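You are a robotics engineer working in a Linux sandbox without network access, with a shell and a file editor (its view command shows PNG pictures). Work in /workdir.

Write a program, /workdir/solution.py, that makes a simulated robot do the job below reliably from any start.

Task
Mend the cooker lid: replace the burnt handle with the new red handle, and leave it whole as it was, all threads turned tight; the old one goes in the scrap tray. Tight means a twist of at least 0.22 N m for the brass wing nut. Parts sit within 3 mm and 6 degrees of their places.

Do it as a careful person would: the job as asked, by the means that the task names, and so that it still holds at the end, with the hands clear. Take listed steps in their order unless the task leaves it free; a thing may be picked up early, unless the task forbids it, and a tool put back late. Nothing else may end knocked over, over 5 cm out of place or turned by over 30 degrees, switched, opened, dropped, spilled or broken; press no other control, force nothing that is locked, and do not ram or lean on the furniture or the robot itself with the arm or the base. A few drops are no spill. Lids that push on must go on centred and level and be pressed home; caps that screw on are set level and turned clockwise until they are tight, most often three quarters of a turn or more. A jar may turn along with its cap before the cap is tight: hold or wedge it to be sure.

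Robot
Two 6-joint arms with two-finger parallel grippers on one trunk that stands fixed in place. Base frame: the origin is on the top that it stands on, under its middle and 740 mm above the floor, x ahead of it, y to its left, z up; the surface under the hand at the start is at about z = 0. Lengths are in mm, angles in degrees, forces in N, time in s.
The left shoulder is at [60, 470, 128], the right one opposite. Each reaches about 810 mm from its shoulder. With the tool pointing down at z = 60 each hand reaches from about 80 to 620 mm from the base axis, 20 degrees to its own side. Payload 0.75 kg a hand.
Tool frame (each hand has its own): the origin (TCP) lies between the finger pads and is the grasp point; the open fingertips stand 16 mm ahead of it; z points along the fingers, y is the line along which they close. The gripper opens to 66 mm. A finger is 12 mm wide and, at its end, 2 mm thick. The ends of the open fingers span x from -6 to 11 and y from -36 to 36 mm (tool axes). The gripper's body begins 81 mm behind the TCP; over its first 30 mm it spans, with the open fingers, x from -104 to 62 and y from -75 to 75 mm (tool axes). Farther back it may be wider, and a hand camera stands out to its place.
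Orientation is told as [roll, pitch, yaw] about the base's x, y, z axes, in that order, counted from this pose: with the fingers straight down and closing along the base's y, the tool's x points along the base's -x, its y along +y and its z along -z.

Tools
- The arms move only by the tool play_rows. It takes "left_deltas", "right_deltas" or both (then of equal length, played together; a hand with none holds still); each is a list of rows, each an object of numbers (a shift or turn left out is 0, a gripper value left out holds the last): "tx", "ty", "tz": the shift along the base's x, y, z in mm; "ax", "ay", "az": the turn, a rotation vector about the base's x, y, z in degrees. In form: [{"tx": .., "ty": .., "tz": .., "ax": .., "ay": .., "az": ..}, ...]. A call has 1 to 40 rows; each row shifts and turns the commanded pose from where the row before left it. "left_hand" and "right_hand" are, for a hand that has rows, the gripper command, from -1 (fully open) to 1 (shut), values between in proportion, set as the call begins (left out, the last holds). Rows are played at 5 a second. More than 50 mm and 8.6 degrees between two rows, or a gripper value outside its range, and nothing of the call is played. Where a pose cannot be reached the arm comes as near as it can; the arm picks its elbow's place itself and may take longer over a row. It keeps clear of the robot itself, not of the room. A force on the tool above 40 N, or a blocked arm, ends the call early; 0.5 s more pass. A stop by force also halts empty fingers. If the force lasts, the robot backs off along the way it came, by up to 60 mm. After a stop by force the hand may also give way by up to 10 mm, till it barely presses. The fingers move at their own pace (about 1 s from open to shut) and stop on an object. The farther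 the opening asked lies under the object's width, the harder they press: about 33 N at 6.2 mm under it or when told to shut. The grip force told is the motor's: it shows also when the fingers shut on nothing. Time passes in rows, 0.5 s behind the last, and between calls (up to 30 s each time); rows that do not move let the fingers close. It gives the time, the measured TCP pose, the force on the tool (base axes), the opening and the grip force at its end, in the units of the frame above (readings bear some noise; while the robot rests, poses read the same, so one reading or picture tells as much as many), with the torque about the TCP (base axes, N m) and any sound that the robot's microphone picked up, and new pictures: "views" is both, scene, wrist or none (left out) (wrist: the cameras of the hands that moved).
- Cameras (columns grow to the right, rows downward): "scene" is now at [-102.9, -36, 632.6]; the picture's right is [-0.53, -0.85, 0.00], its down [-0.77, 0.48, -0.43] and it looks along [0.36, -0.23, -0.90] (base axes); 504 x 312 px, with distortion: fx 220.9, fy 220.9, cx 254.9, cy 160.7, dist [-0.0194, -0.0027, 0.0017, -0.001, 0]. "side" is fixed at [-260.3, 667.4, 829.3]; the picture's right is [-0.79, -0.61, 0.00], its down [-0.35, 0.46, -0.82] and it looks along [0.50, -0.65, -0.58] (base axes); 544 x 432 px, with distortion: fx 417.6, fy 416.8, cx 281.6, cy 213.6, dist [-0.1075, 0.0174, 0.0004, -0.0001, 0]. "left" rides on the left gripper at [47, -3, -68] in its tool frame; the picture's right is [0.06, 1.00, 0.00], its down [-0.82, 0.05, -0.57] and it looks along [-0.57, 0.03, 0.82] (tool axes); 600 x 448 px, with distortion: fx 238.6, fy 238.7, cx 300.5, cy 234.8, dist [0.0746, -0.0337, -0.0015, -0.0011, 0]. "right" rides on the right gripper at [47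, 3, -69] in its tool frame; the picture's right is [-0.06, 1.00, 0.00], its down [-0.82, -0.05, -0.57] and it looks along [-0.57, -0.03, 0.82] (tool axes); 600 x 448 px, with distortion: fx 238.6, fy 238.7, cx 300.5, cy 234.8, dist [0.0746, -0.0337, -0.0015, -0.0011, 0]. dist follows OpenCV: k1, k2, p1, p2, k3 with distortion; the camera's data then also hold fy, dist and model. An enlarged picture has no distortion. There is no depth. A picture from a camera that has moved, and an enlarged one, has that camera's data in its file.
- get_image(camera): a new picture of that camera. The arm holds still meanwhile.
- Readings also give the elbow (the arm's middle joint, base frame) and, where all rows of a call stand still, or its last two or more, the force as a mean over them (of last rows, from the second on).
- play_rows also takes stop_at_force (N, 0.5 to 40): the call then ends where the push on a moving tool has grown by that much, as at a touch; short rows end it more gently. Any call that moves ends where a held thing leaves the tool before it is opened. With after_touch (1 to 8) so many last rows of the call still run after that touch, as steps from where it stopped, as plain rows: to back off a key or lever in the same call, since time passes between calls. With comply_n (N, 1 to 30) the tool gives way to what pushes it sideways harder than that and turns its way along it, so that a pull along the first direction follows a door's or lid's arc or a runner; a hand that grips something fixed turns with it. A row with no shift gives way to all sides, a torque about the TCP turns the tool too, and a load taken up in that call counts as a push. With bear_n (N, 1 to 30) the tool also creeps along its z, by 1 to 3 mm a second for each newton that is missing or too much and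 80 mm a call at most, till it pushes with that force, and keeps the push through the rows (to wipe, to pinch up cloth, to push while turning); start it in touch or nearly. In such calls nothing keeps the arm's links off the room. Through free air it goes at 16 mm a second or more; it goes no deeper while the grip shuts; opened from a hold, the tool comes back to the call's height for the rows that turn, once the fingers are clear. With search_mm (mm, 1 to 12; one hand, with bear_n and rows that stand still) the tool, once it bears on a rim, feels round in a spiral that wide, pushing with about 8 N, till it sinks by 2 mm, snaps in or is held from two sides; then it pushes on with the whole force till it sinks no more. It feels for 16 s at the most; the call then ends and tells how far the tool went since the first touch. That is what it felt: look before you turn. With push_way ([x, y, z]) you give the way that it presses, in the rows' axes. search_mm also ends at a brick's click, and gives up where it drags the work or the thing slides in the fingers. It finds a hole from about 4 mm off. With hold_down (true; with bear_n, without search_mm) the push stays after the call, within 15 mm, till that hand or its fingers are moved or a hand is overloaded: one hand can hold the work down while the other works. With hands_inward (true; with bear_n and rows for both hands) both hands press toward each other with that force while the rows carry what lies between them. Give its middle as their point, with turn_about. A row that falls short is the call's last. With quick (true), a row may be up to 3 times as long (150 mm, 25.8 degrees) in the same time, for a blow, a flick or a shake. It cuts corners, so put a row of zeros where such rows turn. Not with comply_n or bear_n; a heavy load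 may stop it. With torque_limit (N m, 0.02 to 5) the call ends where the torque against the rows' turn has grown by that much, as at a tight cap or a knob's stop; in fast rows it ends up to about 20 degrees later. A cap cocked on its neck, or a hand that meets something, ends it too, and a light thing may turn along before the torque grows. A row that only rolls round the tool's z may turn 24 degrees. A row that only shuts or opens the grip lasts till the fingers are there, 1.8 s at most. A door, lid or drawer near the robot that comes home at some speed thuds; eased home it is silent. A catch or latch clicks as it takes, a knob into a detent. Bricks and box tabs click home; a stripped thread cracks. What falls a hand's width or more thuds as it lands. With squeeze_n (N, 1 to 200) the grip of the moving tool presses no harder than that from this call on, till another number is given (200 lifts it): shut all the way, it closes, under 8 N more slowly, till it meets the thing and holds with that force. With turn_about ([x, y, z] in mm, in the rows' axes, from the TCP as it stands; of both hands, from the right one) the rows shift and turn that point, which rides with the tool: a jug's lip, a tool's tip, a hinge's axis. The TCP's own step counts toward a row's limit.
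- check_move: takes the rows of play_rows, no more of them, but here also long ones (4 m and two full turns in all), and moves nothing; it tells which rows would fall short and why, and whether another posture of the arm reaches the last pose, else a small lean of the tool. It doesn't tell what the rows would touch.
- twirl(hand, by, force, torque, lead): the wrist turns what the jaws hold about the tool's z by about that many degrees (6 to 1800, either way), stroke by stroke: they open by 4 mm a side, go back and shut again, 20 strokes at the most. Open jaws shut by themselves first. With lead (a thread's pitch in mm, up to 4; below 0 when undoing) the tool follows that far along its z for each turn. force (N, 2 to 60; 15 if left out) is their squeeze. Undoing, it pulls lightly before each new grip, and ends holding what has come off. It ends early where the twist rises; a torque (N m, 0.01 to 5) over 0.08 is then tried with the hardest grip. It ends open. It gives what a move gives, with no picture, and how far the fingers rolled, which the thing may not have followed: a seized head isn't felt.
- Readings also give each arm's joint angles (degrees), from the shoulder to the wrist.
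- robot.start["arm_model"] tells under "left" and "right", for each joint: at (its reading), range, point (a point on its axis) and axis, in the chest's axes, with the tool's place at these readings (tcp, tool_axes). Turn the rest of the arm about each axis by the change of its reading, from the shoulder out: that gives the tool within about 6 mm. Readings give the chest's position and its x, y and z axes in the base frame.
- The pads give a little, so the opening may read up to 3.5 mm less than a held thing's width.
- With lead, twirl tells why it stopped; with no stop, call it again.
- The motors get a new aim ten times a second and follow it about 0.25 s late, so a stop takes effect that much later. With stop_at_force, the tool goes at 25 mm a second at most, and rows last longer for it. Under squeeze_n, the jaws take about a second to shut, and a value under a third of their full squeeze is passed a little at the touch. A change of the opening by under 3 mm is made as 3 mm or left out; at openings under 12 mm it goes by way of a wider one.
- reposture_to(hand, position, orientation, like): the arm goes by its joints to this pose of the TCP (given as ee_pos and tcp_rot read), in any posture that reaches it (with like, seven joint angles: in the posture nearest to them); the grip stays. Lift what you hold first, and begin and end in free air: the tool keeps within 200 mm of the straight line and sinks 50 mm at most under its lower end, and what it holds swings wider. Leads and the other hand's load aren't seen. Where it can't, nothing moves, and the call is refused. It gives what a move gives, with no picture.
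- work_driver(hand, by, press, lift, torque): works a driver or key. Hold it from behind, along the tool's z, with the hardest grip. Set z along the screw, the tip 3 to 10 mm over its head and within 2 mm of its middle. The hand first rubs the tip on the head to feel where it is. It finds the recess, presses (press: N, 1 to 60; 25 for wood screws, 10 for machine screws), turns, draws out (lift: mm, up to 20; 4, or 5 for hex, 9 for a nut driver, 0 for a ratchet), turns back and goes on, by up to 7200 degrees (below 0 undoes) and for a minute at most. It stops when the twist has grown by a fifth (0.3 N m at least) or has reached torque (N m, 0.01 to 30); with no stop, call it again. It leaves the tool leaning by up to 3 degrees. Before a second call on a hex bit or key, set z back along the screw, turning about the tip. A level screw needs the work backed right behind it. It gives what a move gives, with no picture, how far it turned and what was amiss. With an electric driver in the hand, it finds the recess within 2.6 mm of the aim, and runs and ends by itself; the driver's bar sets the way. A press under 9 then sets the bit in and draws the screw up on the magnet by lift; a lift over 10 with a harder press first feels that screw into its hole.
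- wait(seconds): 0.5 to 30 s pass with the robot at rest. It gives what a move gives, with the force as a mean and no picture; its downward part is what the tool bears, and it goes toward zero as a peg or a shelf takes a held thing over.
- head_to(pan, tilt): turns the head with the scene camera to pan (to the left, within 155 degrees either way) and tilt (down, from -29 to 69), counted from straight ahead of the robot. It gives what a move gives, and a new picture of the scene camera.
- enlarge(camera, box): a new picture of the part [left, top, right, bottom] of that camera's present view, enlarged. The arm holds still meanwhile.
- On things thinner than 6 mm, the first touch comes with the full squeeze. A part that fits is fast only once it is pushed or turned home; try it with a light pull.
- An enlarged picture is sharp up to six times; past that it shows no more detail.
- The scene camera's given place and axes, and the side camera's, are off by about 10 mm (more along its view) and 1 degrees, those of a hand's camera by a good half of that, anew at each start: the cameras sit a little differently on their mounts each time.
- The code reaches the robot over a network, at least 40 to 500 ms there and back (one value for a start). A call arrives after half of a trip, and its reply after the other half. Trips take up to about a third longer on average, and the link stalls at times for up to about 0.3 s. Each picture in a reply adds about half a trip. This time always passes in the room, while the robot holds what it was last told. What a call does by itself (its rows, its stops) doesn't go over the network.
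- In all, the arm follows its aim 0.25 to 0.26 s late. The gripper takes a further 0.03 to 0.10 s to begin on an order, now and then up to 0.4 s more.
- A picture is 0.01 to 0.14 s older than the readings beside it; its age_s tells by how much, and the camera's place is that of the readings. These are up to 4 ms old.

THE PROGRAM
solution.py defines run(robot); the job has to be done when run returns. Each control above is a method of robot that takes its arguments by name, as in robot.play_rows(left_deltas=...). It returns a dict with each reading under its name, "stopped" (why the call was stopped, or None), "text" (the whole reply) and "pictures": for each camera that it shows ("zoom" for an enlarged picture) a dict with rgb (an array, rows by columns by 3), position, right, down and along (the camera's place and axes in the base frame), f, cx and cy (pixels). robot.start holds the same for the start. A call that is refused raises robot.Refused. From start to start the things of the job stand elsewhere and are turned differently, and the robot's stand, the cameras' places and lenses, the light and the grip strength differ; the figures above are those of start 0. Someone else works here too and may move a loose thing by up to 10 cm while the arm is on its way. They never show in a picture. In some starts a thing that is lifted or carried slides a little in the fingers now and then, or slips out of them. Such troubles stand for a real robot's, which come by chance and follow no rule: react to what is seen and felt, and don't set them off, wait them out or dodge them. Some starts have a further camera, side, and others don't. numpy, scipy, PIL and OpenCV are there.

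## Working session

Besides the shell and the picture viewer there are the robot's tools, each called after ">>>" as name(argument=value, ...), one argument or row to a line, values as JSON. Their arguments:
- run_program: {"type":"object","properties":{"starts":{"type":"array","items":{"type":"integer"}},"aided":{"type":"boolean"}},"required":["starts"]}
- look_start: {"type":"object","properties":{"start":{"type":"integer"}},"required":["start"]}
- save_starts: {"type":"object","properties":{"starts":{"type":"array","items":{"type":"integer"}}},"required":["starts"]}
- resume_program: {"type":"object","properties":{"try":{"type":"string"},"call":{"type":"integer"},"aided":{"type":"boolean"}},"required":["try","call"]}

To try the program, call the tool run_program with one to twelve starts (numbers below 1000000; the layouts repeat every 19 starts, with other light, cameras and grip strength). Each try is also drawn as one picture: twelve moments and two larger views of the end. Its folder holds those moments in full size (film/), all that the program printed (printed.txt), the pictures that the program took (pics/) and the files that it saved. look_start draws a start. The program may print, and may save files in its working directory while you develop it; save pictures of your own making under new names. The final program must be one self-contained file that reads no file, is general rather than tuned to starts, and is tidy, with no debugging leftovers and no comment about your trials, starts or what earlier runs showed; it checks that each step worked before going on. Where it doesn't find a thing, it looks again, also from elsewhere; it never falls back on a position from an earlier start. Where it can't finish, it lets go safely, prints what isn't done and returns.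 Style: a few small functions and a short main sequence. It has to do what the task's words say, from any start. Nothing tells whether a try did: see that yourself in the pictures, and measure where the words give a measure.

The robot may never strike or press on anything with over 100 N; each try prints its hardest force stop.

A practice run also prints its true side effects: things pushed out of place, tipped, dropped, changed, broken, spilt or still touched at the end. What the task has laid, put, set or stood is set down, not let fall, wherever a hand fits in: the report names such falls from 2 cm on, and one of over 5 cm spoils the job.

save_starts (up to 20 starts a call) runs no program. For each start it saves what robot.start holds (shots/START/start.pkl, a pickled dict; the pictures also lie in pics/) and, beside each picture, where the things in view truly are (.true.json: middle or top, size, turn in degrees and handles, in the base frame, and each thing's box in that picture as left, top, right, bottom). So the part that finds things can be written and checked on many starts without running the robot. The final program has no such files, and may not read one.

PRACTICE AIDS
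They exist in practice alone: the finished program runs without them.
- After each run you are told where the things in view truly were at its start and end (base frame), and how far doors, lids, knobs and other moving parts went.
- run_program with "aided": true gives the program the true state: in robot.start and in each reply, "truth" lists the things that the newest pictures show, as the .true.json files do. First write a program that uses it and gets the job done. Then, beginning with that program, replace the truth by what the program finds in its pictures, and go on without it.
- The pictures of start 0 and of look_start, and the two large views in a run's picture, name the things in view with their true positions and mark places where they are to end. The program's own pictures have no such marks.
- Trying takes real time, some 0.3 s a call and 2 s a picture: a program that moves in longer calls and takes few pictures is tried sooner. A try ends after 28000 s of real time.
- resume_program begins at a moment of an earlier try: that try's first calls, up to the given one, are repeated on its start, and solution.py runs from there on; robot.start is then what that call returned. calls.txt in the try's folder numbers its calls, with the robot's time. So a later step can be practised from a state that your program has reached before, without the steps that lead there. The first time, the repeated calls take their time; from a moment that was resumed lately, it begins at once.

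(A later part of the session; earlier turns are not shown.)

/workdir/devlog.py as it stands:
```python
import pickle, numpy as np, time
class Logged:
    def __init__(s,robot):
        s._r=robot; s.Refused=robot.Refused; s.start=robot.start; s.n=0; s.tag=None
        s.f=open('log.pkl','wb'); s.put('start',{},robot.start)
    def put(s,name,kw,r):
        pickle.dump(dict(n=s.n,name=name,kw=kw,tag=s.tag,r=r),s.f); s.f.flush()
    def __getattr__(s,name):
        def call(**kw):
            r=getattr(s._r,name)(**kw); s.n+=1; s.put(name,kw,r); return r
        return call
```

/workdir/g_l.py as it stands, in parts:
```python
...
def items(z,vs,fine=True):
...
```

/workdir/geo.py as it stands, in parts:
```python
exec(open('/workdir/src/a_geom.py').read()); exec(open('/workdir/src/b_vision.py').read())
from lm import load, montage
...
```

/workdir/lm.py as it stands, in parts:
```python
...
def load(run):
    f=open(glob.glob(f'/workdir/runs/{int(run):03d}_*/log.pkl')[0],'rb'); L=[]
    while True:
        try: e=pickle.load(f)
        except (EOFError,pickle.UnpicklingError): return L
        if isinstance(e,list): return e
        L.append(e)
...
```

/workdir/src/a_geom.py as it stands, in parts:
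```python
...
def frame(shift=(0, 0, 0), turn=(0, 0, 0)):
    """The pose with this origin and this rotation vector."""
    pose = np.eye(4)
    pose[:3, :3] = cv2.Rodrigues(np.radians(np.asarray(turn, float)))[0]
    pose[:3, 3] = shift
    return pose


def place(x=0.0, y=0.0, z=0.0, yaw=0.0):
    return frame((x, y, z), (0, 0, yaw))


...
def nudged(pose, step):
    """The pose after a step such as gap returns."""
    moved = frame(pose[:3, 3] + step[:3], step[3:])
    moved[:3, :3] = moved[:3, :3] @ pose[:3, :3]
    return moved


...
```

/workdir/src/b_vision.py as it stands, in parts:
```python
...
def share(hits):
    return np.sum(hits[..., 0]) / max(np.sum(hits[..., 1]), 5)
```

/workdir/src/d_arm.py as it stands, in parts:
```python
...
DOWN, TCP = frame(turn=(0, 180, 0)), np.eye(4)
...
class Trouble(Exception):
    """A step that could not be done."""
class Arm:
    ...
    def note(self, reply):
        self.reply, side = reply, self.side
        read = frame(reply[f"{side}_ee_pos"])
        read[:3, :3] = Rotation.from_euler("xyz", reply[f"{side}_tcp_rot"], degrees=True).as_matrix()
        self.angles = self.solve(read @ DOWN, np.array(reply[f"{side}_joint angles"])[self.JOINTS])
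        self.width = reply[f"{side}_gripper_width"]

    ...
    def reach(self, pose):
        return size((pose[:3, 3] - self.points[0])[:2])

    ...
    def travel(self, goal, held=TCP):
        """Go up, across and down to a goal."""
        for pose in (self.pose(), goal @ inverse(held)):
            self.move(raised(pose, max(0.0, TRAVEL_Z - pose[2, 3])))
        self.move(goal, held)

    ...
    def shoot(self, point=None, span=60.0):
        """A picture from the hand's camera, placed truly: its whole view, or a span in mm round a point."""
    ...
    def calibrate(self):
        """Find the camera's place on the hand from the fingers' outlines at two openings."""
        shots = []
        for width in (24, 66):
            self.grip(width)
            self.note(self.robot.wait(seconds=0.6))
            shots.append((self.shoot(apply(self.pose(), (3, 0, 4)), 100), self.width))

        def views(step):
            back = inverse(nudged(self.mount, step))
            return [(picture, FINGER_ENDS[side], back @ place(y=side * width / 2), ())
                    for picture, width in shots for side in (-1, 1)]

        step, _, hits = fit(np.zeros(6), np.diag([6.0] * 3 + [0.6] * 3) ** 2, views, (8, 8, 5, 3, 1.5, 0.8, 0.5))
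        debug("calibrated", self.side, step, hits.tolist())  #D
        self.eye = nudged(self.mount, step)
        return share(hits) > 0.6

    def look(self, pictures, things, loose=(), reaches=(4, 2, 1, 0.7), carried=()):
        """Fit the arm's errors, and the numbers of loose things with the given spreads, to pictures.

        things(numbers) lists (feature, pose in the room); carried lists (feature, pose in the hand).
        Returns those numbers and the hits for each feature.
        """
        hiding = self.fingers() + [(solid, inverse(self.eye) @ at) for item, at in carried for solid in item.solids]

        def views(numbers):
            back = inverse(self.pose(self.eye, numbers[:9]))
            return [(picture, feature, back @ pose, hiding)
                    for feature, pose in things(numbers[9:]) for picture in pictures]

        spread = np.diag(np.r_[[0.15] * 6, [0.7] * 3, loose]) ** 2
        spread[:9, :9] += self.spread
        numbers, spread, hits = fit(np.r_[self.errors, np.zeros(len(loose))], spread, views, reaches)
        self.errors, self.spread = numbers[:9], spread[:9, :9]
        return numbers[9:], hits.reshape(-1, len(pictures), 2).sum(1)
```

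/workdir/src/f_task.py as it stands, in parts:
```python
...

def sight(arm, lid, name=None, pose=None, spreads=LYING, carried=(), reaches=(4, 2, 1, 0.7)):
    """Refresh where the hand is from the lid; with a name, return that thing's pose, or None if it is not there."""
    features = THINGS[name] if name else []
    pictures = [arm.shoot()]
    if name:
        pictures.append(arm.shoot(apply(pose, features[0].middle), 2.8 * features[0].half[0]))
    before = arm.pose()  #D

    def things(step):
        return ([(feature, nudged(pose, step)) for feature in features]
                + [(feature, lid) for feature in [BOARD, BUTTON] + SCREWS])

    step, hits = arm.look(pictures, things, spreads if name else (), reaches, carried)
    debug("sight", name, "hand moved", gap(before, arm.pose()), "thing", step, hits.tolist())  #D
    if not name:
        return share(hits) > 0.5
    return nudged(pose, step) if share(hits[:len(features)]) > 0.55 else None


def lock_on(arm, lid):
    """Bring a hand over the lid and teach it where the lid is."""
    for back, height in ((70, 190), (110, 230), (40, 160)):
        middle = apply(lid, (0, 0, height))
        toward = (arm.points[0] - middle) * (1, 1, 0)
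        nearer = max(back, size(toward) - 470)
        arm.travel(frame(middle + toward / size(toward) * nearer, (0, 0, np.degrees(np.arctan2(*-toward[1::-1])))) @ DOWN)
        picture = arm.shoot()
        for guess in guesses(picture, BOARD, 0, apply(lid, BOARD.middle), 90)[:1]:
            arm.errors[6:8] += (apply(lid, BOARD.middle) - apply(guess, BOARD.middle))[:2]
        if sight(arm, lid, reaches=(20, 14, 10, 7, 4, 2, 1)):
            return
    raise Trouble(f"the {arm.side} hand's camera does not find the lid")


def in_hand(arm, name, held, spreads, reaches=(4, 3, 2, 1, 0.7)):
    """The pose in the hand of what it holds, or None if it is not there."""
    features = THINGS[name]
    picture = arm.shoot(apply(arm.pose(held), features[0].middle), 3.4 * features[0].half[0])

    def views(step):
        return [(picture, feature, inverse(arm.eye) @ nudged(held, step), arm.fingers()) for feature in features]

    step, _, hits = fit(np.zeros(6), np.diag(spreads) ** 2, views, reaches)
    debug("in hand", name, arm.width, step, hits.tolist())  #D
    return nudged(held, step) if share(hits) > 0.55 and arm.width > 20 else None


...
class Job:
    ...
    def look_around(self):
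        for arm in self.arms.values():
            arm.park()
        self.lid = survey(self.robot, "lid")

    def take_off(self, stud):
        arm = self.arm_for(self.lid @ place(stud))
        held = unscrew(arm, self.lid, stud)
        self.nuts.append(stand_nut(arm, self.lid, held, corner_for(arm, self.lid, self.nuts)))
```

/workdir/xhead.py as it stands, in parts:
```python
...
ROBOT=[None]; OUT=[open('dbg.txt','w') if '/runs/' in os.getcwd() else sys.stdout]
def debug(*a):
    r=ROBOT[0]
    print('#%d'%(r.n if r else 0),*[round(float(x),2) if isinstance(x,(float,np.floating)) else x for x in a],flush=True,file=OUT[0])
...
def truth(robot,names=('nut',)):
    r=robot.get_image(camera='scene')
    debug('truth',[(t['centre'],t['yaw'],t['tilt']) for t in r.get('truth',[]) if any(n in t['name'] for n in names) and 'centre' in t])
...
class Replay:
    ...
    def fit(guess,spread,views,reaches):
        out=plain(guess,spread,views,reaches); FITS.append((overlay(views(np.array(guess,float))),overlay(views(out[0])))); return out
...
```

View /workdir/pics/m.png

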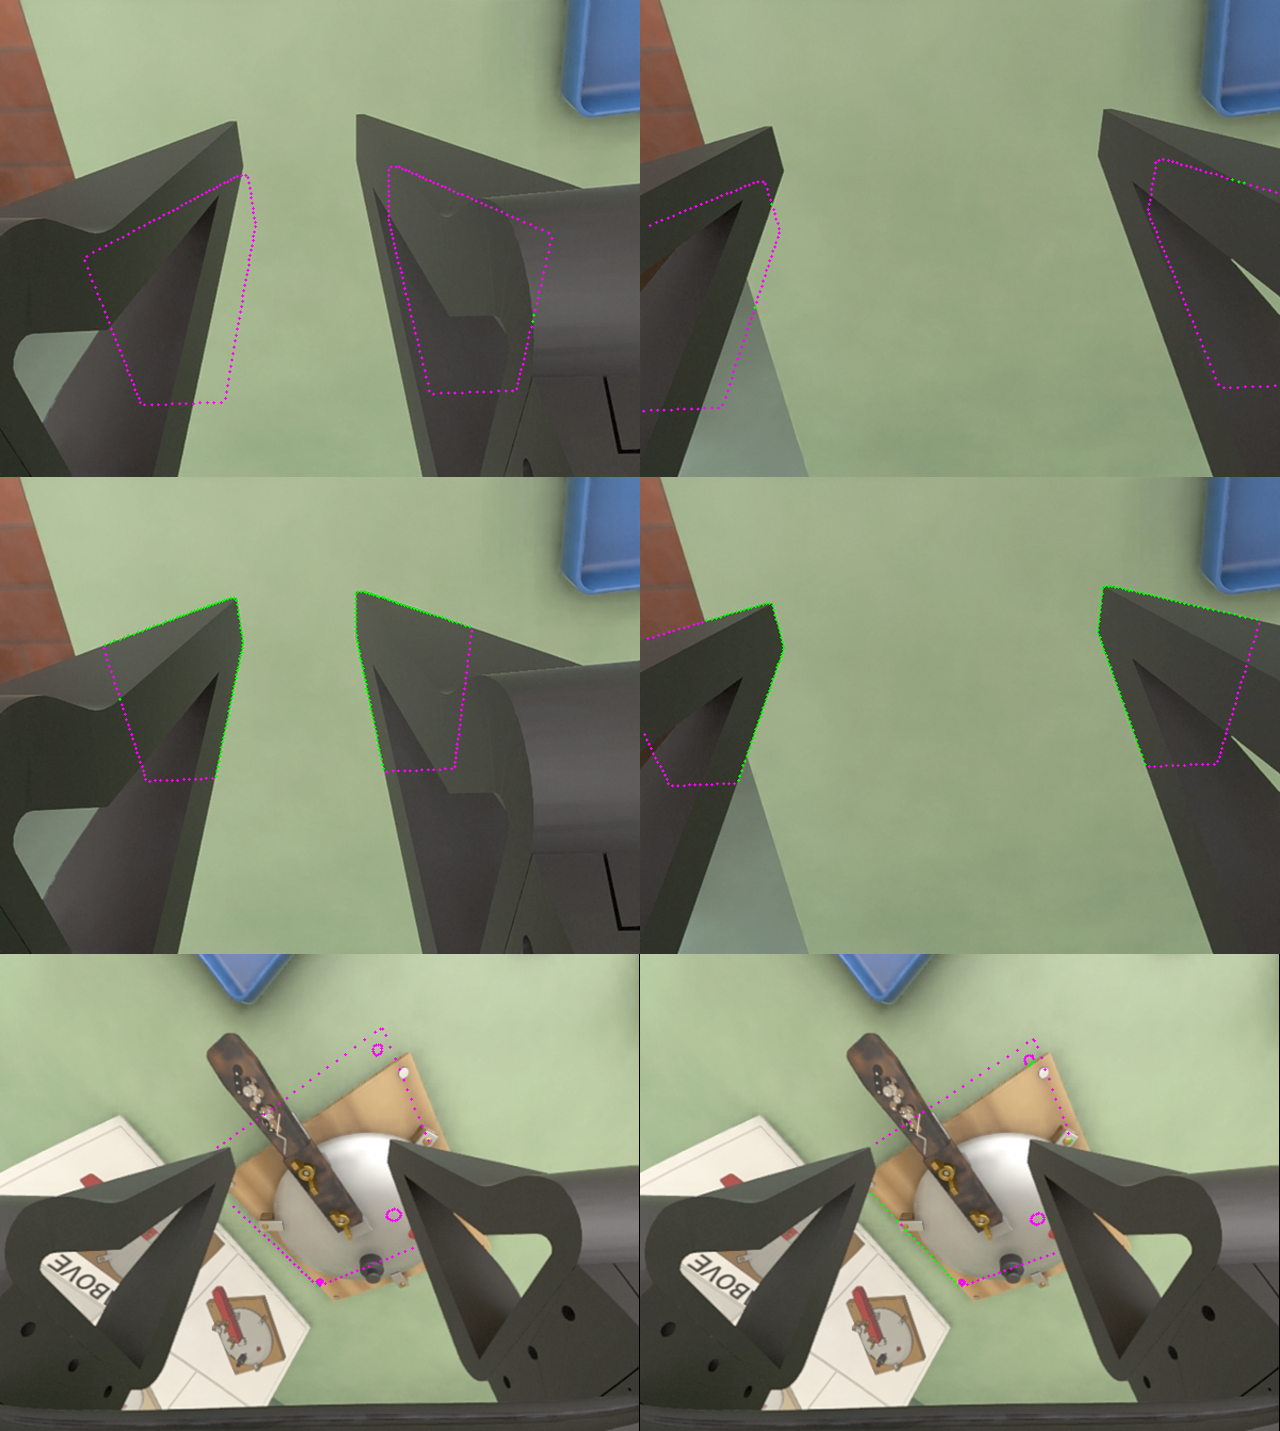

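```bash
cd /workdir && python3 - <<'E'
p='/workdir/src/f_task.py'; s=open(p).read()
a=s.index('def lock_on'); b=s.index('def in_hand')
s=s[:a]+'''def lock_on(arm, lid):
    """Point a hand at the lid and teach it where the lid is."""
    middle = lid @ frame(BOARD.middle)
    bearing = np.degrees(np.arctan2(*(middle[:3, 3] - arm.points[0])[1::-1]))
    for height, short in ((200, 0), (160, 40), (240, 80)):
        short = max(short, arm.reach(middle) - 450)
        lean = -np.degrees(np.arctan2(short, height))
        arm.travel(place(*middle[:3, 3], bearing) @ frame((-short, 0, height), (0, lean, 0)) @ DOWN)
        pictures, errors, spread = [arm.shoot()], arm.errors, arm.spread
        for shift in sorted(product((0, -22, 22, -44, 44), repeat=2), key=size):
            arm.errors = errors + np.r_[np.zeros(6), shift, 0]
            hits = arm.look(pictures, lambda _: landmarks(lid), reaches=(18, 14, 10, 7, 4, 2, 1))[1]
            debug("lock on", shift, hits.tolist(), arm.errors)  #D
            if share(hits) > 0.65:
                return
            arm.errors, arm.spread = errors, spread
    raise Trouble(f"the {arm.side} hand's camera does not find the lid")


'''+s[b:]
s=s.replace('''def sight(''','''def landmarks(lid):
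    return [(feature, lid) for feature in [BOARD, BUTTON] + SCREWS]


def sight(''')
s=s.replace('''        return ([(feature, nudged(pose, step)) for feature in features]
                + [(feature, lid) for feature in [BOARD, BUTTON] + SCREWS])''','''        return [(feature, nudged(pose, step)) for feature in features] + landmarks(lid)''')
open(p,'w').write(s)
p='/workdir/src/a_geom.py'; s=open(p).read()
s='from itertools import product\n\n'+s
open(p,'w').write(s)
p='/workdir/src/d_arm.py'; s=open(p).read()
a=s.index('        step, _, hits = fit(np.zeros(6), np.diag([6.0]'); b=s.index('    def look(')
s=s[:a]+'''        spread = np.diag([8.0] * 3 + [0.6] * 3) ** 2
        fits = [fit([0, 0, back, 0, 0, 0], spread, views, (8, 8, 5, 3, 1.5, 0.8, 0.5)) for back in (0, -12, 12)]
        step, _, hits = max(fits, key=lambda result: result[2][:, 0].sum())
        debug("calibrated", self.side, step, hits.tolist())  #D
        self.eye = nudged(self.mount, step)
        return share(hits) > 0.5

'''+s[b:]
open(p,'w').write(s)
E
cat >> xhead.py <<'E'
def keep(job,name):
    st={k:v for k,v in job.__dict__.items() if k not in('robot','arms','active')}
    st['_arms']={s:{k:getattr(a,k) for k in a.__dict__ if k not in('robot','view','reply')} for s,a in job.arms.items()}
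    st['_active']=job.active and job.active.side; st['_start']=START[0]; st['_n']=job.robot.n
    pickle.dump(st,open(f'state_{name}.pkl','wb')); debug('KEPT',name,'call',job.robot.n,'t',job.robot.time)
START=[None]
def begin(robot,run=None,name=None):
    robot=ROBOT[0]=Logged(robot)
    if run is None: START[0]=robot.start; return Job(robot)
    st=pickle.load(open(f'/workdir/runs/{run}/state_{name}.pkl','rb'))
    robot.start=START[0]=st.pop('_start'); job=Job(robot); robot.n=st.pop('_n')
    for s,d in st.pop('_arms').items(): job.arms[s].__dict__.update(d)
    act=st.pop('_active'); job.active=act and job.arms[act]; job.__dict__.update(st)
    r=robot.wait(seconds=0.5)
    for a in job.arms.values(): a.note(r)
    return job
E
python3 - <<'E'
p='/workdir/devlog.py'; s=open(p).read()
s=s.replace("s.n=0;","s.n=0; s.time=0;").replace("s.n+=1;","s.n+=1; s.time=r.get('time',s.time);")
open(p,'w').write(s)
E
cat > solution.py <<'E'
exec(open('/workdir/xhead.py').read())
def run(robot):
    job=begin(robot); job.look_around()
    job.take_off(60); keep(job,'B'); truth(job.robot)
    job.take_off(0); keep(job,'A')
E
```

```text
(no output)
```

>>> run_program(
  starts=[0,7,16],
  aided=true,
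)

```text
start 0: the program ran to its end; ended at 854 s after 570 calls; force stops 0; side effects: none; picture: runs/017_start0/film.png
truly, at the start (base frame, mm): red handle middle [64.0, -147.0, 8.0], turned -57.0 degrees; brass wing nut middle [250.0, -75.0, 76.0], turned -90.0 degrees; brass wing nut middle [250.0, -135.0, 76.0], turned -90.0 degrees; burnt handle middle [250.0, -152.0, 58.0], turned -90.0 degrees; scrap top [331.0, -407.0, 4.0], turned -81.0 degrees; scrap tray middle [331.0, -407.0, 15.0], turned -81.0 degrees
truly, at the end (base frame, mm): red handle middle [64.0, -147.0, 8.0], turned -57.0 degrees; brass wing nut middle [325.0, -130.0, 24.0], turned -144.0 degrees; brass wing nut middle [173.0, -130.0, 24.0], turned 144.0 degrees; burnt handle middle [250.0, -152.0, 58.0], turned -90.0 degrees; scrap top [331.0, -407.0, 4.0], turned -81.0 degrees; leaflet middle [564.0, 43.0, 133.0], turned -84.0 degrees; scrap tray middle [331.0, -407.0, 15.0], turned -81.0 degrees

start 7: the program ran to its end; ended at 630 s after 310 calls; force stops 0; side effects: none; picture: runs/017_start7/film.png
truly, at the start (base frame, mm): red handle middle [148.0, -13.0, 8.0], turned 55.0 degrees; brass wing nut middle [350.0, 175.0, 76.0], turned -90.0 degrees; brass wing nut middle [350.0, 115.0, 76.0], turned -90.0 degrees; burnt handle middle [350.0, 98.0, 58.0], turned -90.0 degrees; scrap top [479.0, -93.0, 4.0], turned -99.0 degrees; scrap tray middle [479.0, -93.0, 15.0], turned -99.0 degrees; leaflet middle [621.0, 276.0, 133.0], turned -100.0 degrees
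truly, at the end (base frame, mm): red handle middle [148.0, -13.0, 8.0], turned 55.0 degrees; brass wing nut middle [427.0, 319.0, 24.0], turned -36.0 degrees; brass wing nut middle [270.0, 323.0, 24.0], turned -145.0 degrees; burnt handle middle [350.0, 98.0, 58.0], turned -90.0 degrees; scrap top [479.0, -93.0, 4.0], turned -99.0 degrees; leaflet middle [621.0, 276.0, 133.0], turned -100.0 degrees; scrap tray middle [479.0, -93.0, 15.0], turned -99.0 degrees

start 16: the program crashed; ended at 1207 s after 846 calls; force stops 0; side effects: none; picture: runs/017_start16/film.png
truly, at the start (base frame, mm): red handle middle [143.0, -164.0, 8.0], turned 110.0 degrees; brass wing nut middle [350.0, 25.0, 76.0], turned -90.0 degrees; brass wing nut middle [350.0, -35.0, 76.0], turned -90.0 degrees; burnt handle middle [350.0, -52.0, 58.0], turned -90.0 degrees; scrap top [293.0, -283.0, 4.0], turned -84.0 degrees; scrap tray middle [293.0, -283.0, 15.0], turned -84.0 degrees; leaflet middle [624.0, 30.0, 133.0], turned -96.0 degrees
truly, at the end (base frame, mm): red handle middle [143.0, -164.0, 8.0], turned 110.0 degrees; brass wing nut middle [350.0, 25.0, 82.0], turned -167.0 degrees; brass wing nut middle [274.0, -28.0, 24.0], turned -36.0 degrees; burnt handle middle [350.0, -52.0, 58.0], turned -90.0 degrees; scrap top [293.0, -283.0, 4.0], turned -84.0 degrees; leaflet middle [624.0, 30.0, 133.0], turned -96.0 degrees; scrap tray middle [293.0, -283.0, 15.0], turned -84.0 degrees
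Traceback (most recent call last):
  File "solution.py", line 5, in run
    job.take_off(0); keep(job,'A')
    ~~~~~~~~~~~~^^^
  File "/workdir/src/f_task.py", line 179, in take_off
    held = unscrew(arm, self.lid, stud)
  File "/workdir/src/f_task.py", line 125, in unscrew
    raise Trouble("a wing nut does not come off")
<run_path>.Trouble: a wing nut does not come off
```

```bash
cd /workdir; grep -v "sight\|settled" runs/017_start0/dbg.txt | head -48 | cut -c1-150; echo; grep "settled" runs/017_start0/dbg.txt | head -16; echo;  grep -v "sight\|settled" runs/017_start16/dbg.txt | tail -22 | cut -c1-150
```

```text
#4 survey lid 0.97 [236.27 -53.98   0.  ] -89.26
#10 calibrated right [ 4.49  1.23 -8.01 -0.05 -0.14 -0.21] [[78, 117], [64, 117], [70, 91], [72, 92]]
#14 lock on (0, 0) [[21, 72], [0, 18], [4, 14], [0, 14], [0, 0], [0, 14]] [-0.18 -0.36 -0.4   2.04 -0.03  1.48 -2.54  1.89  1.81]
#14 lock on (0, -22) [[0, 73], [3, 18], [0, 7], [0, 14], [0, 0], [3, 14]] [ -0.75   0.75   0.53  -0.74   0.09  -0.15   2.45 -22.67  -2.01]
#14 lock on (0, 22) [[44, 64], [0, 18], [4, 14], [9, 14], [0, 0], [3, 14]] [ 0.08  1.21  0.12  2.12  0.25  1.05 -0.43 27.94  0.41]
#14 lock on (-22, 0) [[67, 69], [18, 18], [14, 14], [9, 14], [0, 0], [14, 14]] [-0.96  1.14 -1.02  3.63  0.78 -0.71 -9.2   9.19  7.31]
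#24 gripped nut at 66.17 width 34.5 [-0.47  0.03 -0.02  0.13  0.03  0.2 ]
#25 turned -151.46 66.59 [0.02 0.18 0.36] [1.3, 0.3, 1.8] [0.06, -0.01, -0.05]
#36 gripped nut at 66.63 width 34.5 [ 0.16  0.11  0.33 -0.48 -0.88  0.2 ]
#37 turned -181.28 67.13 [0.28 0.22 0.25] [-1.7, 0.0, 2.1] [0.28, -0.17, -0.03]
#43 gripped nut at 66.91 width 34.5 [-0.4   0.37  1.28 -0.86 -1.56 -0.35]
#44 turned -181.74 67.64 [ 0.53 -0.07  0.39] [-0.4, -0.3, 0.1] [0.26, -0.12, -0.04]
#50 gripped nut at 67.31 width 34.5 [-0.27  0.19 -0.49  0.1  -0.28  0.3 ]
#51 turned -178.26 68.13 [0.57 0.03 0.58] [1.5, -0.5, -0.5] [0.05, -0.03, -0.05]
#56 gripped nut at 67.75 width 34.5 [-0.44  0.35 -0.02 -0.05 -0.47  0.33]
#57 turned -180.55 68.64 [-0.13  0.4   0.47] [-0.6, 0.0, 0.7] [0.12, -0.04, 0.01]
#65 gripped nut at 68.17 width 34.5 [-0.53  0.3   1.11 -0.28 -0.69  0.02]
#66 turned -180.83 69.14 [0.12 0.14 0.54] [-1.2, 0.1, 0.9] [0.24, -0.17, 0.0]
#74 gripped nut at 68.63 width 34.5 [-0.    0.15  1.05 -0.77 -1.24  0.06]
#75 turned -180.97 69.64 [ 0.95 -0.21  0.42] [-0.8, -0.7, 0.2] [0.38, -0.15, -0.03]
#86 gripped nut at 69.21 width 34.5 [-0.3   0.57 -0.03  0.2   0.15 -0.51]
#87 turned -179.85 70.14 [0.07 0.9  0.3 ] [1.1, 1.4, -0.6] [-0.16, 0.14, -0.03]
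#93 gripped nut at 69.7 width 34.5 [-0.01  0.09 -0.04 -0.01 -0.16 -0.18]
#94 turned -180.63 70.64 [-0.49  0.35  0.61] [-1.3, 0.0, 0.3] [0.18, -0.07, -0.03]
#100 gripped nut at 70.23 width 34.5 [-0.51  0.45  0.83 -0.33 -0.58  0.2 ]
#101 turned -180.52 71.14 [0.24 0.14 0.45] [-0.9, -1.8, 0.1] [0.28, -0.17, -0.07]
#108 gripped nut at 70.8 width 34.5 [ 0.35 -0.22  1.45 -0.83 -1.15 -0.36]
#109 turned -181.95 71.65 [ 0.74 -0.51  0.56] [-3.0, -2.7, -1.0] [0.31, -0.18, -0.04]
#118 gripped nut at 71.32 width 34.5 [ 0.34  0.32 -0.17 -0.41  0.15 -0.08]
#119 turned -178.94 72.15 [0.46 0.42 0.68] [0.0, 0.5, 4.8] [-0.08, -0.04, -0.05]
#125 gripped nut at 71.7 width 34.5 [-0.4   0.28  0.71 -0.44  0.13  0.16]
#126 turned -255.59 72.86 [0.62 0.34 0.4 ] [0.8, 1.1, 4.2] [-0.01, 0.01, -0.02]
#128 in hand wing nut 34.5 [-0.61  0.09  0.72 -0.54  0.03 -0.45] [[71, 75]]
#133 in hand wing nut 34.5 [-0.01 -0.    0.11  0.14  0.3   0.25] [[69, 75]]
#138 stood [ 158.75 -110.16   13.87] 0.41
#139 KEPT B call 139 t 245.6
#140 truth [([250.0, -75.0, 76.0], -90.0, 0), ([173.0, -130.0, 24.0], 144.0, 0)]
#152 gripped nut at 66.86 width 34.5 [-0.51  0.18  0.14 -0.67  0.37  0.  ]
#153 turned -155.52 67.3 [-0.03 -0.21  0.19] [-1.6, -1.6, 0.4] [0.05, -0.07, -0.07]
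#161 gripped nut at 67.25 width 34.5 [-0.21  0.22  0.62 -1.03 -0.5  -0.11]
#162 turned -181.41 67.8 [ 0.04 -0.05  0.36] [-0.7, 3.2, 2.2] [0.14, -0.05, -0.04]
#168 gripped nut at 67.79 width 34.5 [ 0.63  0.52  0.74 -1.49 -1.41  0.18]
#169 turned -181.56 68.3 [ 1.41 -0.03  0.68] [-1.3, -1.4, 1.1] [0.27, -0.11, -0.06]
#177 gripped nut at 68.24 width 34.5 [-0.49  0.43 -0.06  0.18 -0.19 -0.24]
#178 turned -180.53 68.8 [0.92 0.31 0.6 ] [0.8, 1.3, -0.8] [0.18, -0.03, -0.06]
#187 gripped nut at 68.74 width 34.5 [-0.78  0.19  1.46 -0.08 -0.5   0.08]
#188 turned -180.65 69.31 [ 0.42 -0.32  0.7 ] [0.3, 2.6, 0.0] [0.14, -0.08, -0.04]
#194 gripped nut at 69.17 width 34.5 [ 0.07 -0.12  1.27 -0.45 -1.26  0.01]

#20 settled 0 [ 0.   -1.33  1.95  0.1   0.19 -0.24]
#23 settled 0 [ 0.38  0.48  0.09  0.02 -0.06 -0.23]
#35 settled 6 [-0.05  0.77 -0.14  0.66  0.79 -0.2 ]
#42 settled 1 [ 0.5  -0.37 -1.29  0.86  1.56  0.35]
#49 settled 1 [ 0.38 -0.09  0.19 -0.01  0.23 -0.3 ]
#55 settled 0 [ 0.13 -0.14  0.08  0.08  0.45 -0.29]
#64 settled 3 [-0.07  0.61 -0.98  0.46  0.83 -0.02]
#73 settled 3 [ 0.54  0.44 -1.16  1.04  1.1  -0.06]
#85 settled 6 [-0.11 -0.66  0.05 -0.24 -0.01  0.51]
#92 settled 1 [0.22 0.2  0.03 0.1  0.11 0.18]
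#99 settled 1 [ 0.51 -0.45 -0.83  0.33  0.58 -0.2 ]
#107 settled 2 [-0.45  0.22 -1.56  0.83  1.15  0.36]
#117 settled 4 [-0.54 -0.52  0.17  0.41 -0.15  0.07]
#124 settled 1 [ 0.52 -0.33 -0.66  0.59  0.13 -0.16]
#135 settled 1 [-0.59  0.88  0.38  0.42 -0.29  0.16]
#146 settled 0 [-0.19  0.73 -1.1   0.12 -0.69  0.31]

#620 in hand wing nut 0.0 [0. 0. 0. 0. 0. 0.] [[0, 78]]
#647 gripped nut at 73.18 width 0.0 [ 2.86 -4.31 49.08  0.35  0.19 -0.11]
#648 turned -181.05 79.83 [  7.39  -9.69 -21.64] [1.1, -1.2, -2.2] [-0.11, -0.07, 0.0]
#650 in hand wing nut 0.0 [-1.09 -0.05 -0.33 -0.22  3.64  0.38] [[4, 78]]
#677 gripped nut at 73.16 width 0.0 [ 3.77 -7.23 49.8   0.28  0.25 -0.14]
#678 turned -181.01 80.33 [  8.98 -16.66 -19.66] [4.4, -5.9, 1.0] [0.09, 0.08, 0.02]
#680 in hand wing nut 0.0 [0. 0. 0. 0. 0. 0.] [[0, 78]]
#707 gripped nut at 73.2 width 0.0 [ 2.82 -4.76 47.46  0.59  0.35 -0.03]
#708 turned -180.92 80.83 [  6.18 -10.79 -21.47] [1.6, -3.6, -1.1] [-0.04, -0.04, 0.0]
#710 in hand wing nut 0.0 [-2.56  0.05 -0.86 -0.02  5.69  0.29] [[5, 78]]
#737 gripped nut at 73.22 width 0.0 [ 3.75 -5.23 47.29  0.42  0.19 -0.09]
#738 turned -181.09 81.33 [  8.68 -10.74 -21.15] [0.3, -0.7, -0.8] [-0.09, -0.03, 0.01]
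#740 in hand wing nut 0.0 [-1.38 -0.06 -0.42 -0.22  3.63  0.42] [[4, 78]]
#767 gripped nut at 73.23 width 0.0 [ 3.53 -5.7  51.89  0.37  0.2  -0.25]
#768 turned -181.15 81.84 [  8.24 -13.14 -21.41] [1.9, -1.3, -1.2] [-0.04, -0.07, -0.01]
#770 in hand wing nut 0.0 [0. 0. 0. 0. 0. 0.] [[0, 78]]
#797 gripped nut at 73.22 width 0.0 [ 1.67 -4.67 53.31 -0.07  0.17 -0.25]
#798 turned -181.08 82.34 [  5.97 -11.66 -19.63] [0.0, 1.2, -1.3] [-0.05, -0.03, -0.04]
#800 in hand wing nut 0.0 [-2.26  0.07 -0.72 -0.05  6.36  0.35] [[5, 78]]
#827 gripped nut at 73.18 width 0.0 [ 2.16 -4.09 54.62  0.06  0.09  0.04]
#828 turned -180.84 82.84 [  6.2  -10.42 -20.73] [1.8, -1.1, -1.0] [-0.06, -0.05, -0.01]
#830 in hand wing nut 0.0 [-1.74  0.25 -0.65  0.51  3.4  -0.52] [[5, 78]]
```

```bash
cd /workdir; ls; ls src runs; cat src/a_geom.py src/b_vision.py src/c_shapes.py
```

```text
__pycache__
ba0.py
ba1.pkl
ba1.py
dev.py
devlog.py
f1.py
g_f.py
g_h.py
g_l.pkl
g_l.py
geo.py
k1.py
k2.py
k3.py
k4.py
k5.py
k6.py
k7.py
k8.py
kin.py
lay.py
lm.py
mont.py
pics
runs
shots
solution.py
src
src_old
start0
state_hover.pkl
state_hub.pkl
state_off.pkl
state_s0.pkl
state_s1.pkl
state_s10.pkl
state_s11.pkl
state_s2.pkl
state_s3.pkl
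state_s4.pkl
state_s5.pkl
state_s6.pkl
state_s7.pkl
state_s8.pkl
state_s9.pkl
state_tips.pkl
summ.py
t2.py
t3.py
t_find.py
vis.py
xhead.py
runs:
002_start0
003_start0
004_start0
005_start0
006_start0
007_start0
008_start0
009_start0
010_start0
011_start0
012_start0
013_start0
013_start1
013_start2
013_start3
014_start12
015_start1
015_start3
015_start7
016_start12
016_start16
016_start19
016_start2
016_start4
016_start7
017_start0
017_start16
017_start7

src:
a_geom.py
b_vision.py
c_shapes.py
d_arm.py
e_find.py
f_task.py
from itertools import product

import cv2
import numpy as np
from scipy.ndimage import gaussian_filter1d, map_coordinates
from scipy.spatial import ConvexHull
from scipy.spatial.transform import Rotation

# ---------------------------------------------------------------- poses (4 x 4, mm and degrees)


def frame(shift=(0, 0, 0), turn=(0, 0, 0)):
    """The pose with this origin and this rotation vector."""
    pose = np.eye(4)
    pose[:3, :3] = cv2.Rodrigues(np.radians(np.asarray(turn, float)))[0]
    pose[:3, 3] = shift
    return pose


def place(x=0.0, y=0.0, z=0.0, yaw=0.0):
    return frame((x, y, z), (0, 0, yaw))


def inverse(pose):
    return np.linalg.inv(pose)


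def apply(pose, points):
    return np.asarray(points, float) @ pose[:3, :3].T + pose[:3, 3]


def gap(pose, goal):
    """The shift and the rotation vector that take a pose to a goal, in the outer axes."""
    turn = Rotation.from_matrix(goal[:3, :3] @ pose[:3, :3].T).as_rotvec(degrees=True)
    return np.r_[goal[:3, 3] - pose[:3, 3], turn]


def nudged(pose, step):
    """The pose after a step such as gap returns."""
    moved = frame(pose[:3, 3] + step[:3], step[3:])
    moved[:3, :3] = moved[:3, :3] @ pose[:3, :3]
    return moved


def raised(pose, height):
    return place(z=height) @ pose


def yaw_of(pose):
    return np.degrees(np.arctan2(pose[1, 0], pose[0, 0]))


def tilt_of(pose):
    return np.degrees(np.arccos(min(1.0, abs(pose[2, 2]))))


def wrap(angle, period=360.0):
    return (angle + period / 2) % period - period / 2


def size(vector):
    return float(np.linalg.norm(vector))


# ---------------------------------------------------------------- fitting shapes to pictures


class Solid:
    """A convex body."""

    def __init__(self, corners):
        hull = ConvexHull(np.asarray(corners, float))
        self.corners, self.planes = hull.points, hull.equations
        pairs = [(a, b) for a, row in enumerate(hull.neighbors) for b in row if a < b]
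        self.faces = np.array(pairs)
        self.edges = hull.points[[np.intersect1d(*hull.simplices[[a, b]]) for a, b in pairs]]

    def rim(self, eye, spacing):
        """Points on the outline seen from the eye, with the outward direction at each."""
        facing = self.planes[:, :3] @ eye + self.planes[:, 3] > 0
        ends = self.edges[facing[self.faces[:, 0]] != facing[self.faces[:, 1]]]
        along = ends[:, 1] - ends[:, 0]
        counts = np.round(np.linalg.norm(along, axis=1) / spacing + 0.3).astype(int)
        which = np.repeat(np.arange(len(ends)), counts)
        share = (np.arange(len(which)) - np.r_[0, np.cumsum(counts)][which] + 0.5) / counts[which]
        points = ends[which, 0] + along[which] * share[:, None]
        out = np.cross(along[which], points - eye)
        out *= np.sign(np.sum(out * (points - self.corners.mean(0)), 1))[:, None]
        return points, out / np.linalg.norm(out, axis=1)[:, None]

    def covers(self, eye, points, depth=np.inf, margin=0.0):
        """Which sight lines to the points meet the body, within depth times their length."""
        rate = (points - eye) @ self.planes[:, :3].T
        at = (margin - self.planes[:, :3] @ eye - self.planes[:, 3]) / np.where(rate == 0, 1e-9, rate)
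        enter = np.where(rate < 0, at, 0).max(1)
        return (enter < np.where(rate >= 0, at, np.inf).min(1)) & (enter < depth)


class Feature:
    """Bodies whose common outline shows as a step of at least `contrast` in a mix of log colours."""

    def __init__(self, solids, mix, contrast, spacing):
        self.solids, self.mix, self.contrast, self.spacing = solids, np.array(mix), contrast, spacing
        corners = np.vstack([solid.corners for solid in solids])
        self.middle, self.half = (corners.max(0) + corners.min(0)) / 2, np.ptp(corners, axis=0) / 2

    def rim(self, eye):
        found = []
        for solid in self.solids:
            points, out = solid.rim(eye, self.spacing)
            free = np.ones(len(points), bool)
            for other in self.solids:
                if other is not solid:
                    free &= ~other.covers(eye, points, margin=0.3 * self.spacing)
            found.append(np.c_[points, out][free])
        return np.hsplit(np.vstack(found), 2)


class Picture:
    """A camera's picture with its lens; points are given in the camera's own axes."""

    def __init__(self, data):
        self.rgb = data["rgb"].astype(np.float32)
        self.focal = np.array([data["f"], data.get("fy", data["f"])])
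        self.centre = np.array([data["cx"], data["cy"]])
        self.dist = data.get("dist", np.zeros(5))
        self.size = np.array(self.rgb.shape[1::-1])
        self.pose = frame(data["position"])
        axes = np.column_stack([data["right"], data["down"], data["along"]])
        self.pose[:3, :3] = Rotation.from_matrix(axes).as_matrix()

    def pixels(self, points):
        """Where the points show; those far outside the field land outside the picture."""
        k1, k2, p1, p2, k3 = self.dist
        x, y = (points[:, :2] / np.maximum(points[:, 2:], 1.0)).T
        r2 = np.minimum(x * x + y * y, 2.6)
        gain = 1 + r2 * (k1 + r2 * (k2 + r2 * k3))
        bent = np.c_[x * gain + 2 * p1 * x * y + p2 * (r2 + 2 * x * x),
                     y * gain + 2 * p2 * x * y + p1 * (r2 + 2 * y * y)]
        return bent * self.focal + self.centre

    def shows(self, pixels, border=3):
        return np.all((pixels > border) & (pixels < self.size - 1 - border), axis=-1)

    def box(self, point, span):
        """The part of the picture that shows a span in mm round a point."""
        half = np.clip(span / 2 * self.focal[0] / max(point[2], 1.0) / self.size[0], 0.085, 0.49) * self.size
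        middle = np.clip(self.pixels(point[None])[0], half, self.size - half)
        return np.r_[middle - half, middle + half].round().astype(int).tolist()

    def edges(self, pixels, normals, feature, reach):
        """The offset to the feature's best edge along each normal, and whether there is one."""
        steps = np.arange(-reach - 5, reach + 5.1, 0.5)
        across = normals[:, None, ::-1] * [1, -1] * np.array([-1.0, 0, 1])[:, None]
        probes = ((pixels[:, None] + across)[:, None] + normals[:, None, None] * steps[:, None, None]).T[::-1]
        colours = np.stack([map_coordinates(plane, probes, order=1, mode="nearest").mean(0).T
                            for plane in self.rgb.transpose(2, 0, 1)], axis=2)
        drop = -8 * gaussian_filter1d(np.log(colours + 10) @ feature.mix, 2.2, axis=1, order=1)
        peaks = (drop > feature.contrast) & (drop >= np.roll(drop, 1, 1)) & (drop >= np.roll(drop, -1, 1))
        merit = peaks * (abs(steps) <= reach) * np.minimum(drop, 3 * feature.contrast) * (1 - 0.5 * abs(steps) / reach)
        best = np.clip(merit.argmax(1), 7, len(steps) - 8)
        near = colours[np.arange(len(best))[:, None], best[:, None] + np.arange(-6, 7)]
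        change = np.maximum(np.einsum("nsc,nc->ns", np.diff(near, axis=1), near[:, -2] - near[:, 1]), 1e-6) ** 2
        return steps[best] + change @ np.arange(-2.75, 3, 0.5) / change.sum(1), merit.max(1) > 0


def match(picture, feature, pose, hiding, reach):
    """Outline points of a feature at this pose, their edge pixels and normals, and which were found.

    The pose and those of the hiding bodies are in the camera's axes; reach is in mm.
    """
    points, out = feature.rim(inverse(pose)[:3, 3])
    seen = apply(pose, points)
    pixels = picture.pixels(seen)
    free = picture.shows(pixels) & (seen[:, 2] > 20)
    for solid, at in hiding:
        back = inverse(at)
        free &= ~solid.covers(back[:3, 3], apply(back, seen), depth=0.995, margin=0.7)
    points, out, seen, pixels = points[free], out[free], seen[free], pixels[free]
    if not len(points):
        return points, pixels, pixels, np.zeros(0, bool)
    along = picture.pixels(seen + 1e-4 * np.cross(out @ pose[:3, :3].T, seen)) - pixels
    normals = along[:, ::-1] * [1, -1] / np.linalg.norm(along, axis=1)[:, None]
    normals *= np.sign(np.sum((picture.pixels(apply(pose, points + 0.1 * out)) - pixels) * normals, 1))[:, None]
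    reach = np.clip(reach * picture.focal[0] / np.median(seen[:, 2]), 2.5, 45)
    offset, good = picture.edges(pixels, normals, feature, reach)
    return points, pixels + normals * offset[:, None], normals, good


def fit(guess, spread, views, reaches):
    """Adjust numbers with a prior covariance until the views' outlines lie on the pictures' edges.

    views(numbers) lists (picture, feature, pose, hiding). Returns the numbers, their covariance
    and, for each view, how many outline points lie on an edge and how many are in sight.
    """
    numbers, prior = np.array(guess, float), np.linalg.inv(spread)
    for reach in reaches:
        matches = [match(*view, reach) for view in views(numbers)]

        def misfit(trial):
            return np.concatenate([
                np.sum((picture.pixels(apply(pose, points)) - pixels) * normals, 1)
                for (picture, _, pose, _), (points, pixels, normals, _) in zip(views(trial), matches)])

        good = np.concatenate([found[3] for found in matches])
        error = misfit(numbers)
        slopes = np.column_stack([(misfit(numbers + 0.01 * unit) - error) / 0.01 for unit in np.eye(len(numbers))])
        step = np.zeros(len(numbers))
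        for _ in range(12):
            left = error + slopes @ step
            scale = max(0.6, 1.5 * np.median(abs(left[good]))) if good.any() else 1.0
            weights = good / (scale ** 2 + left ** 2) / 4
            known = slopes.T @ (slopes * weights[:, None]) + prior
            step = -np.linalg.solve(known, slopes.T @ (weights * error) + prior @ (numbers - guess))
        numbers += step
    hits = np.split(good & (abs(error + slopes @ step) < 1.5), np.cumsum([len(found[3]) for found in matches])[:-1])
    return numbers, np.linalg.inv(known), np.array([(hit.sum(), len(hit)) for hit in hits])


def share(hits):
    return np.sum(hits[..., 0]) / max(np.sum(hits[..., 1]), 5)


# ---------------------------------------------------------------- the parts
# The lid's frame stands on the table under the inner stud, with x toward the outer stud.
# A handle's frame is at the foot of its end hole, a nut's at the foot of its bore (x along the wings).


def prism(half_outline, low, high):
    return Solid([(x, side * y, z) for x, y in half_outline for side in (-1, 1) for z in (low, high)])


def cylinder(x, y, radius, low, high, sides=16):
    angles = np.arange(sides) * 2 * np.pi / sides
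    return Solid([(x + radius * np.cos(a), y + radius * np.sin(a), z) for a in angles for z in (low, high)])


def wing(side):
    outline = [(5.5, 2), (12.8, 4.9), (17.7, 12.4), (16.85, 19.55), (11, 19.55), (5.5, 8.5)]
    return Solid([(side * x, y, z) for x, z in outline for y in (-1.8, 1.8)])


def finger(side, whole):
    corners = [(x, y, 16) for x in (-1.6, 8.4) for y in (0, 1.5)]
    if whole:
        corners += [(x, y, -44) for x in (-23.2, 20.2) for y in (5.9, 28.6)]
        corners += [(x, y, -65) for x in (-31, 20) for y in (8, 60)]
    else:
        corners += [(x, y, -14) for x in (-12.4, 14.3) for y in (2.95, 15.1)]
    return Solid([(x, side * y, z) for x, y, z in corners])


RED, BRASS, BLUE, GREY, DARK = (1, -1, 0), (0, 1, -1), (0, -1, 1), (-1, 0, 1), (-0.3, -0.5, -0.2)
STUDS, SEAT_Z, STUD_TOP, BOARD_TOP, TRAY_FLOOR = (0.0, 60.0), 50.0, 74.0, 14.1, 4.0
NUT_SEAT_Z, NUT_FREE_Z = 66.0, 72.2

BOARD = Feature([prism([(-174.1, 117.1), (84.2, 117.1)], -0.7, BOARD_TOP)], RED, 0.15, 10)
BUTTON = Feature([cylinder(-80, -50.1, 7.9, 39.7, 41.1)], RED, 0.3, 3)
SCREWS = [Feature([cylinder(x, y, 3.8, BOARD_TOP, 16.4, 12)], GREY, 0.2, 2) for x in (-163.8, 74) for y in (-107, 107)]
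NUT = Feature([cylinder(0, 0, 6.85, 0, 8.7, 24), wing(-1), wing(1)], BRASS, 0.25, 1.5)
BAR = [prism([(-17.9, 14.9), (77, 14.9)], 0, 16), prism([(76, 12.2), (150, 15.7), (171.5, 12.7)], 0.5, 14)]
NEW_BAR, OLD_BAR = Feature(BAR, RED, 0.3, 4), Feature(BAR, DARK, 0.25, 4)
HOLES = Feature([cylinder(x, 0, 3.85, 15.99, 16, 12) for x in STUDS], (-1, 0, 0), 0.3, 1.5)
TRAY = Feature([prism([(-120, 45), (-115, 50), (115, 50), (120, 45)], 1, 30)], BLUE, 0.2, 8)
FINGERS = {side: finger(side, True) for side in (-1, 1)}
FINGER_ENDS = {side: Feature([finger(side, False)], DARK, 0.25, 1) for side in (-1, 1)}

THINGS = {"lid": [BOARD, BUTTON], "red handle": [NEW_BAR, HOLES], "burnt handle": [OLD_BAR],
          "tray": [TRAY], "wing nut": [NUT]}
```

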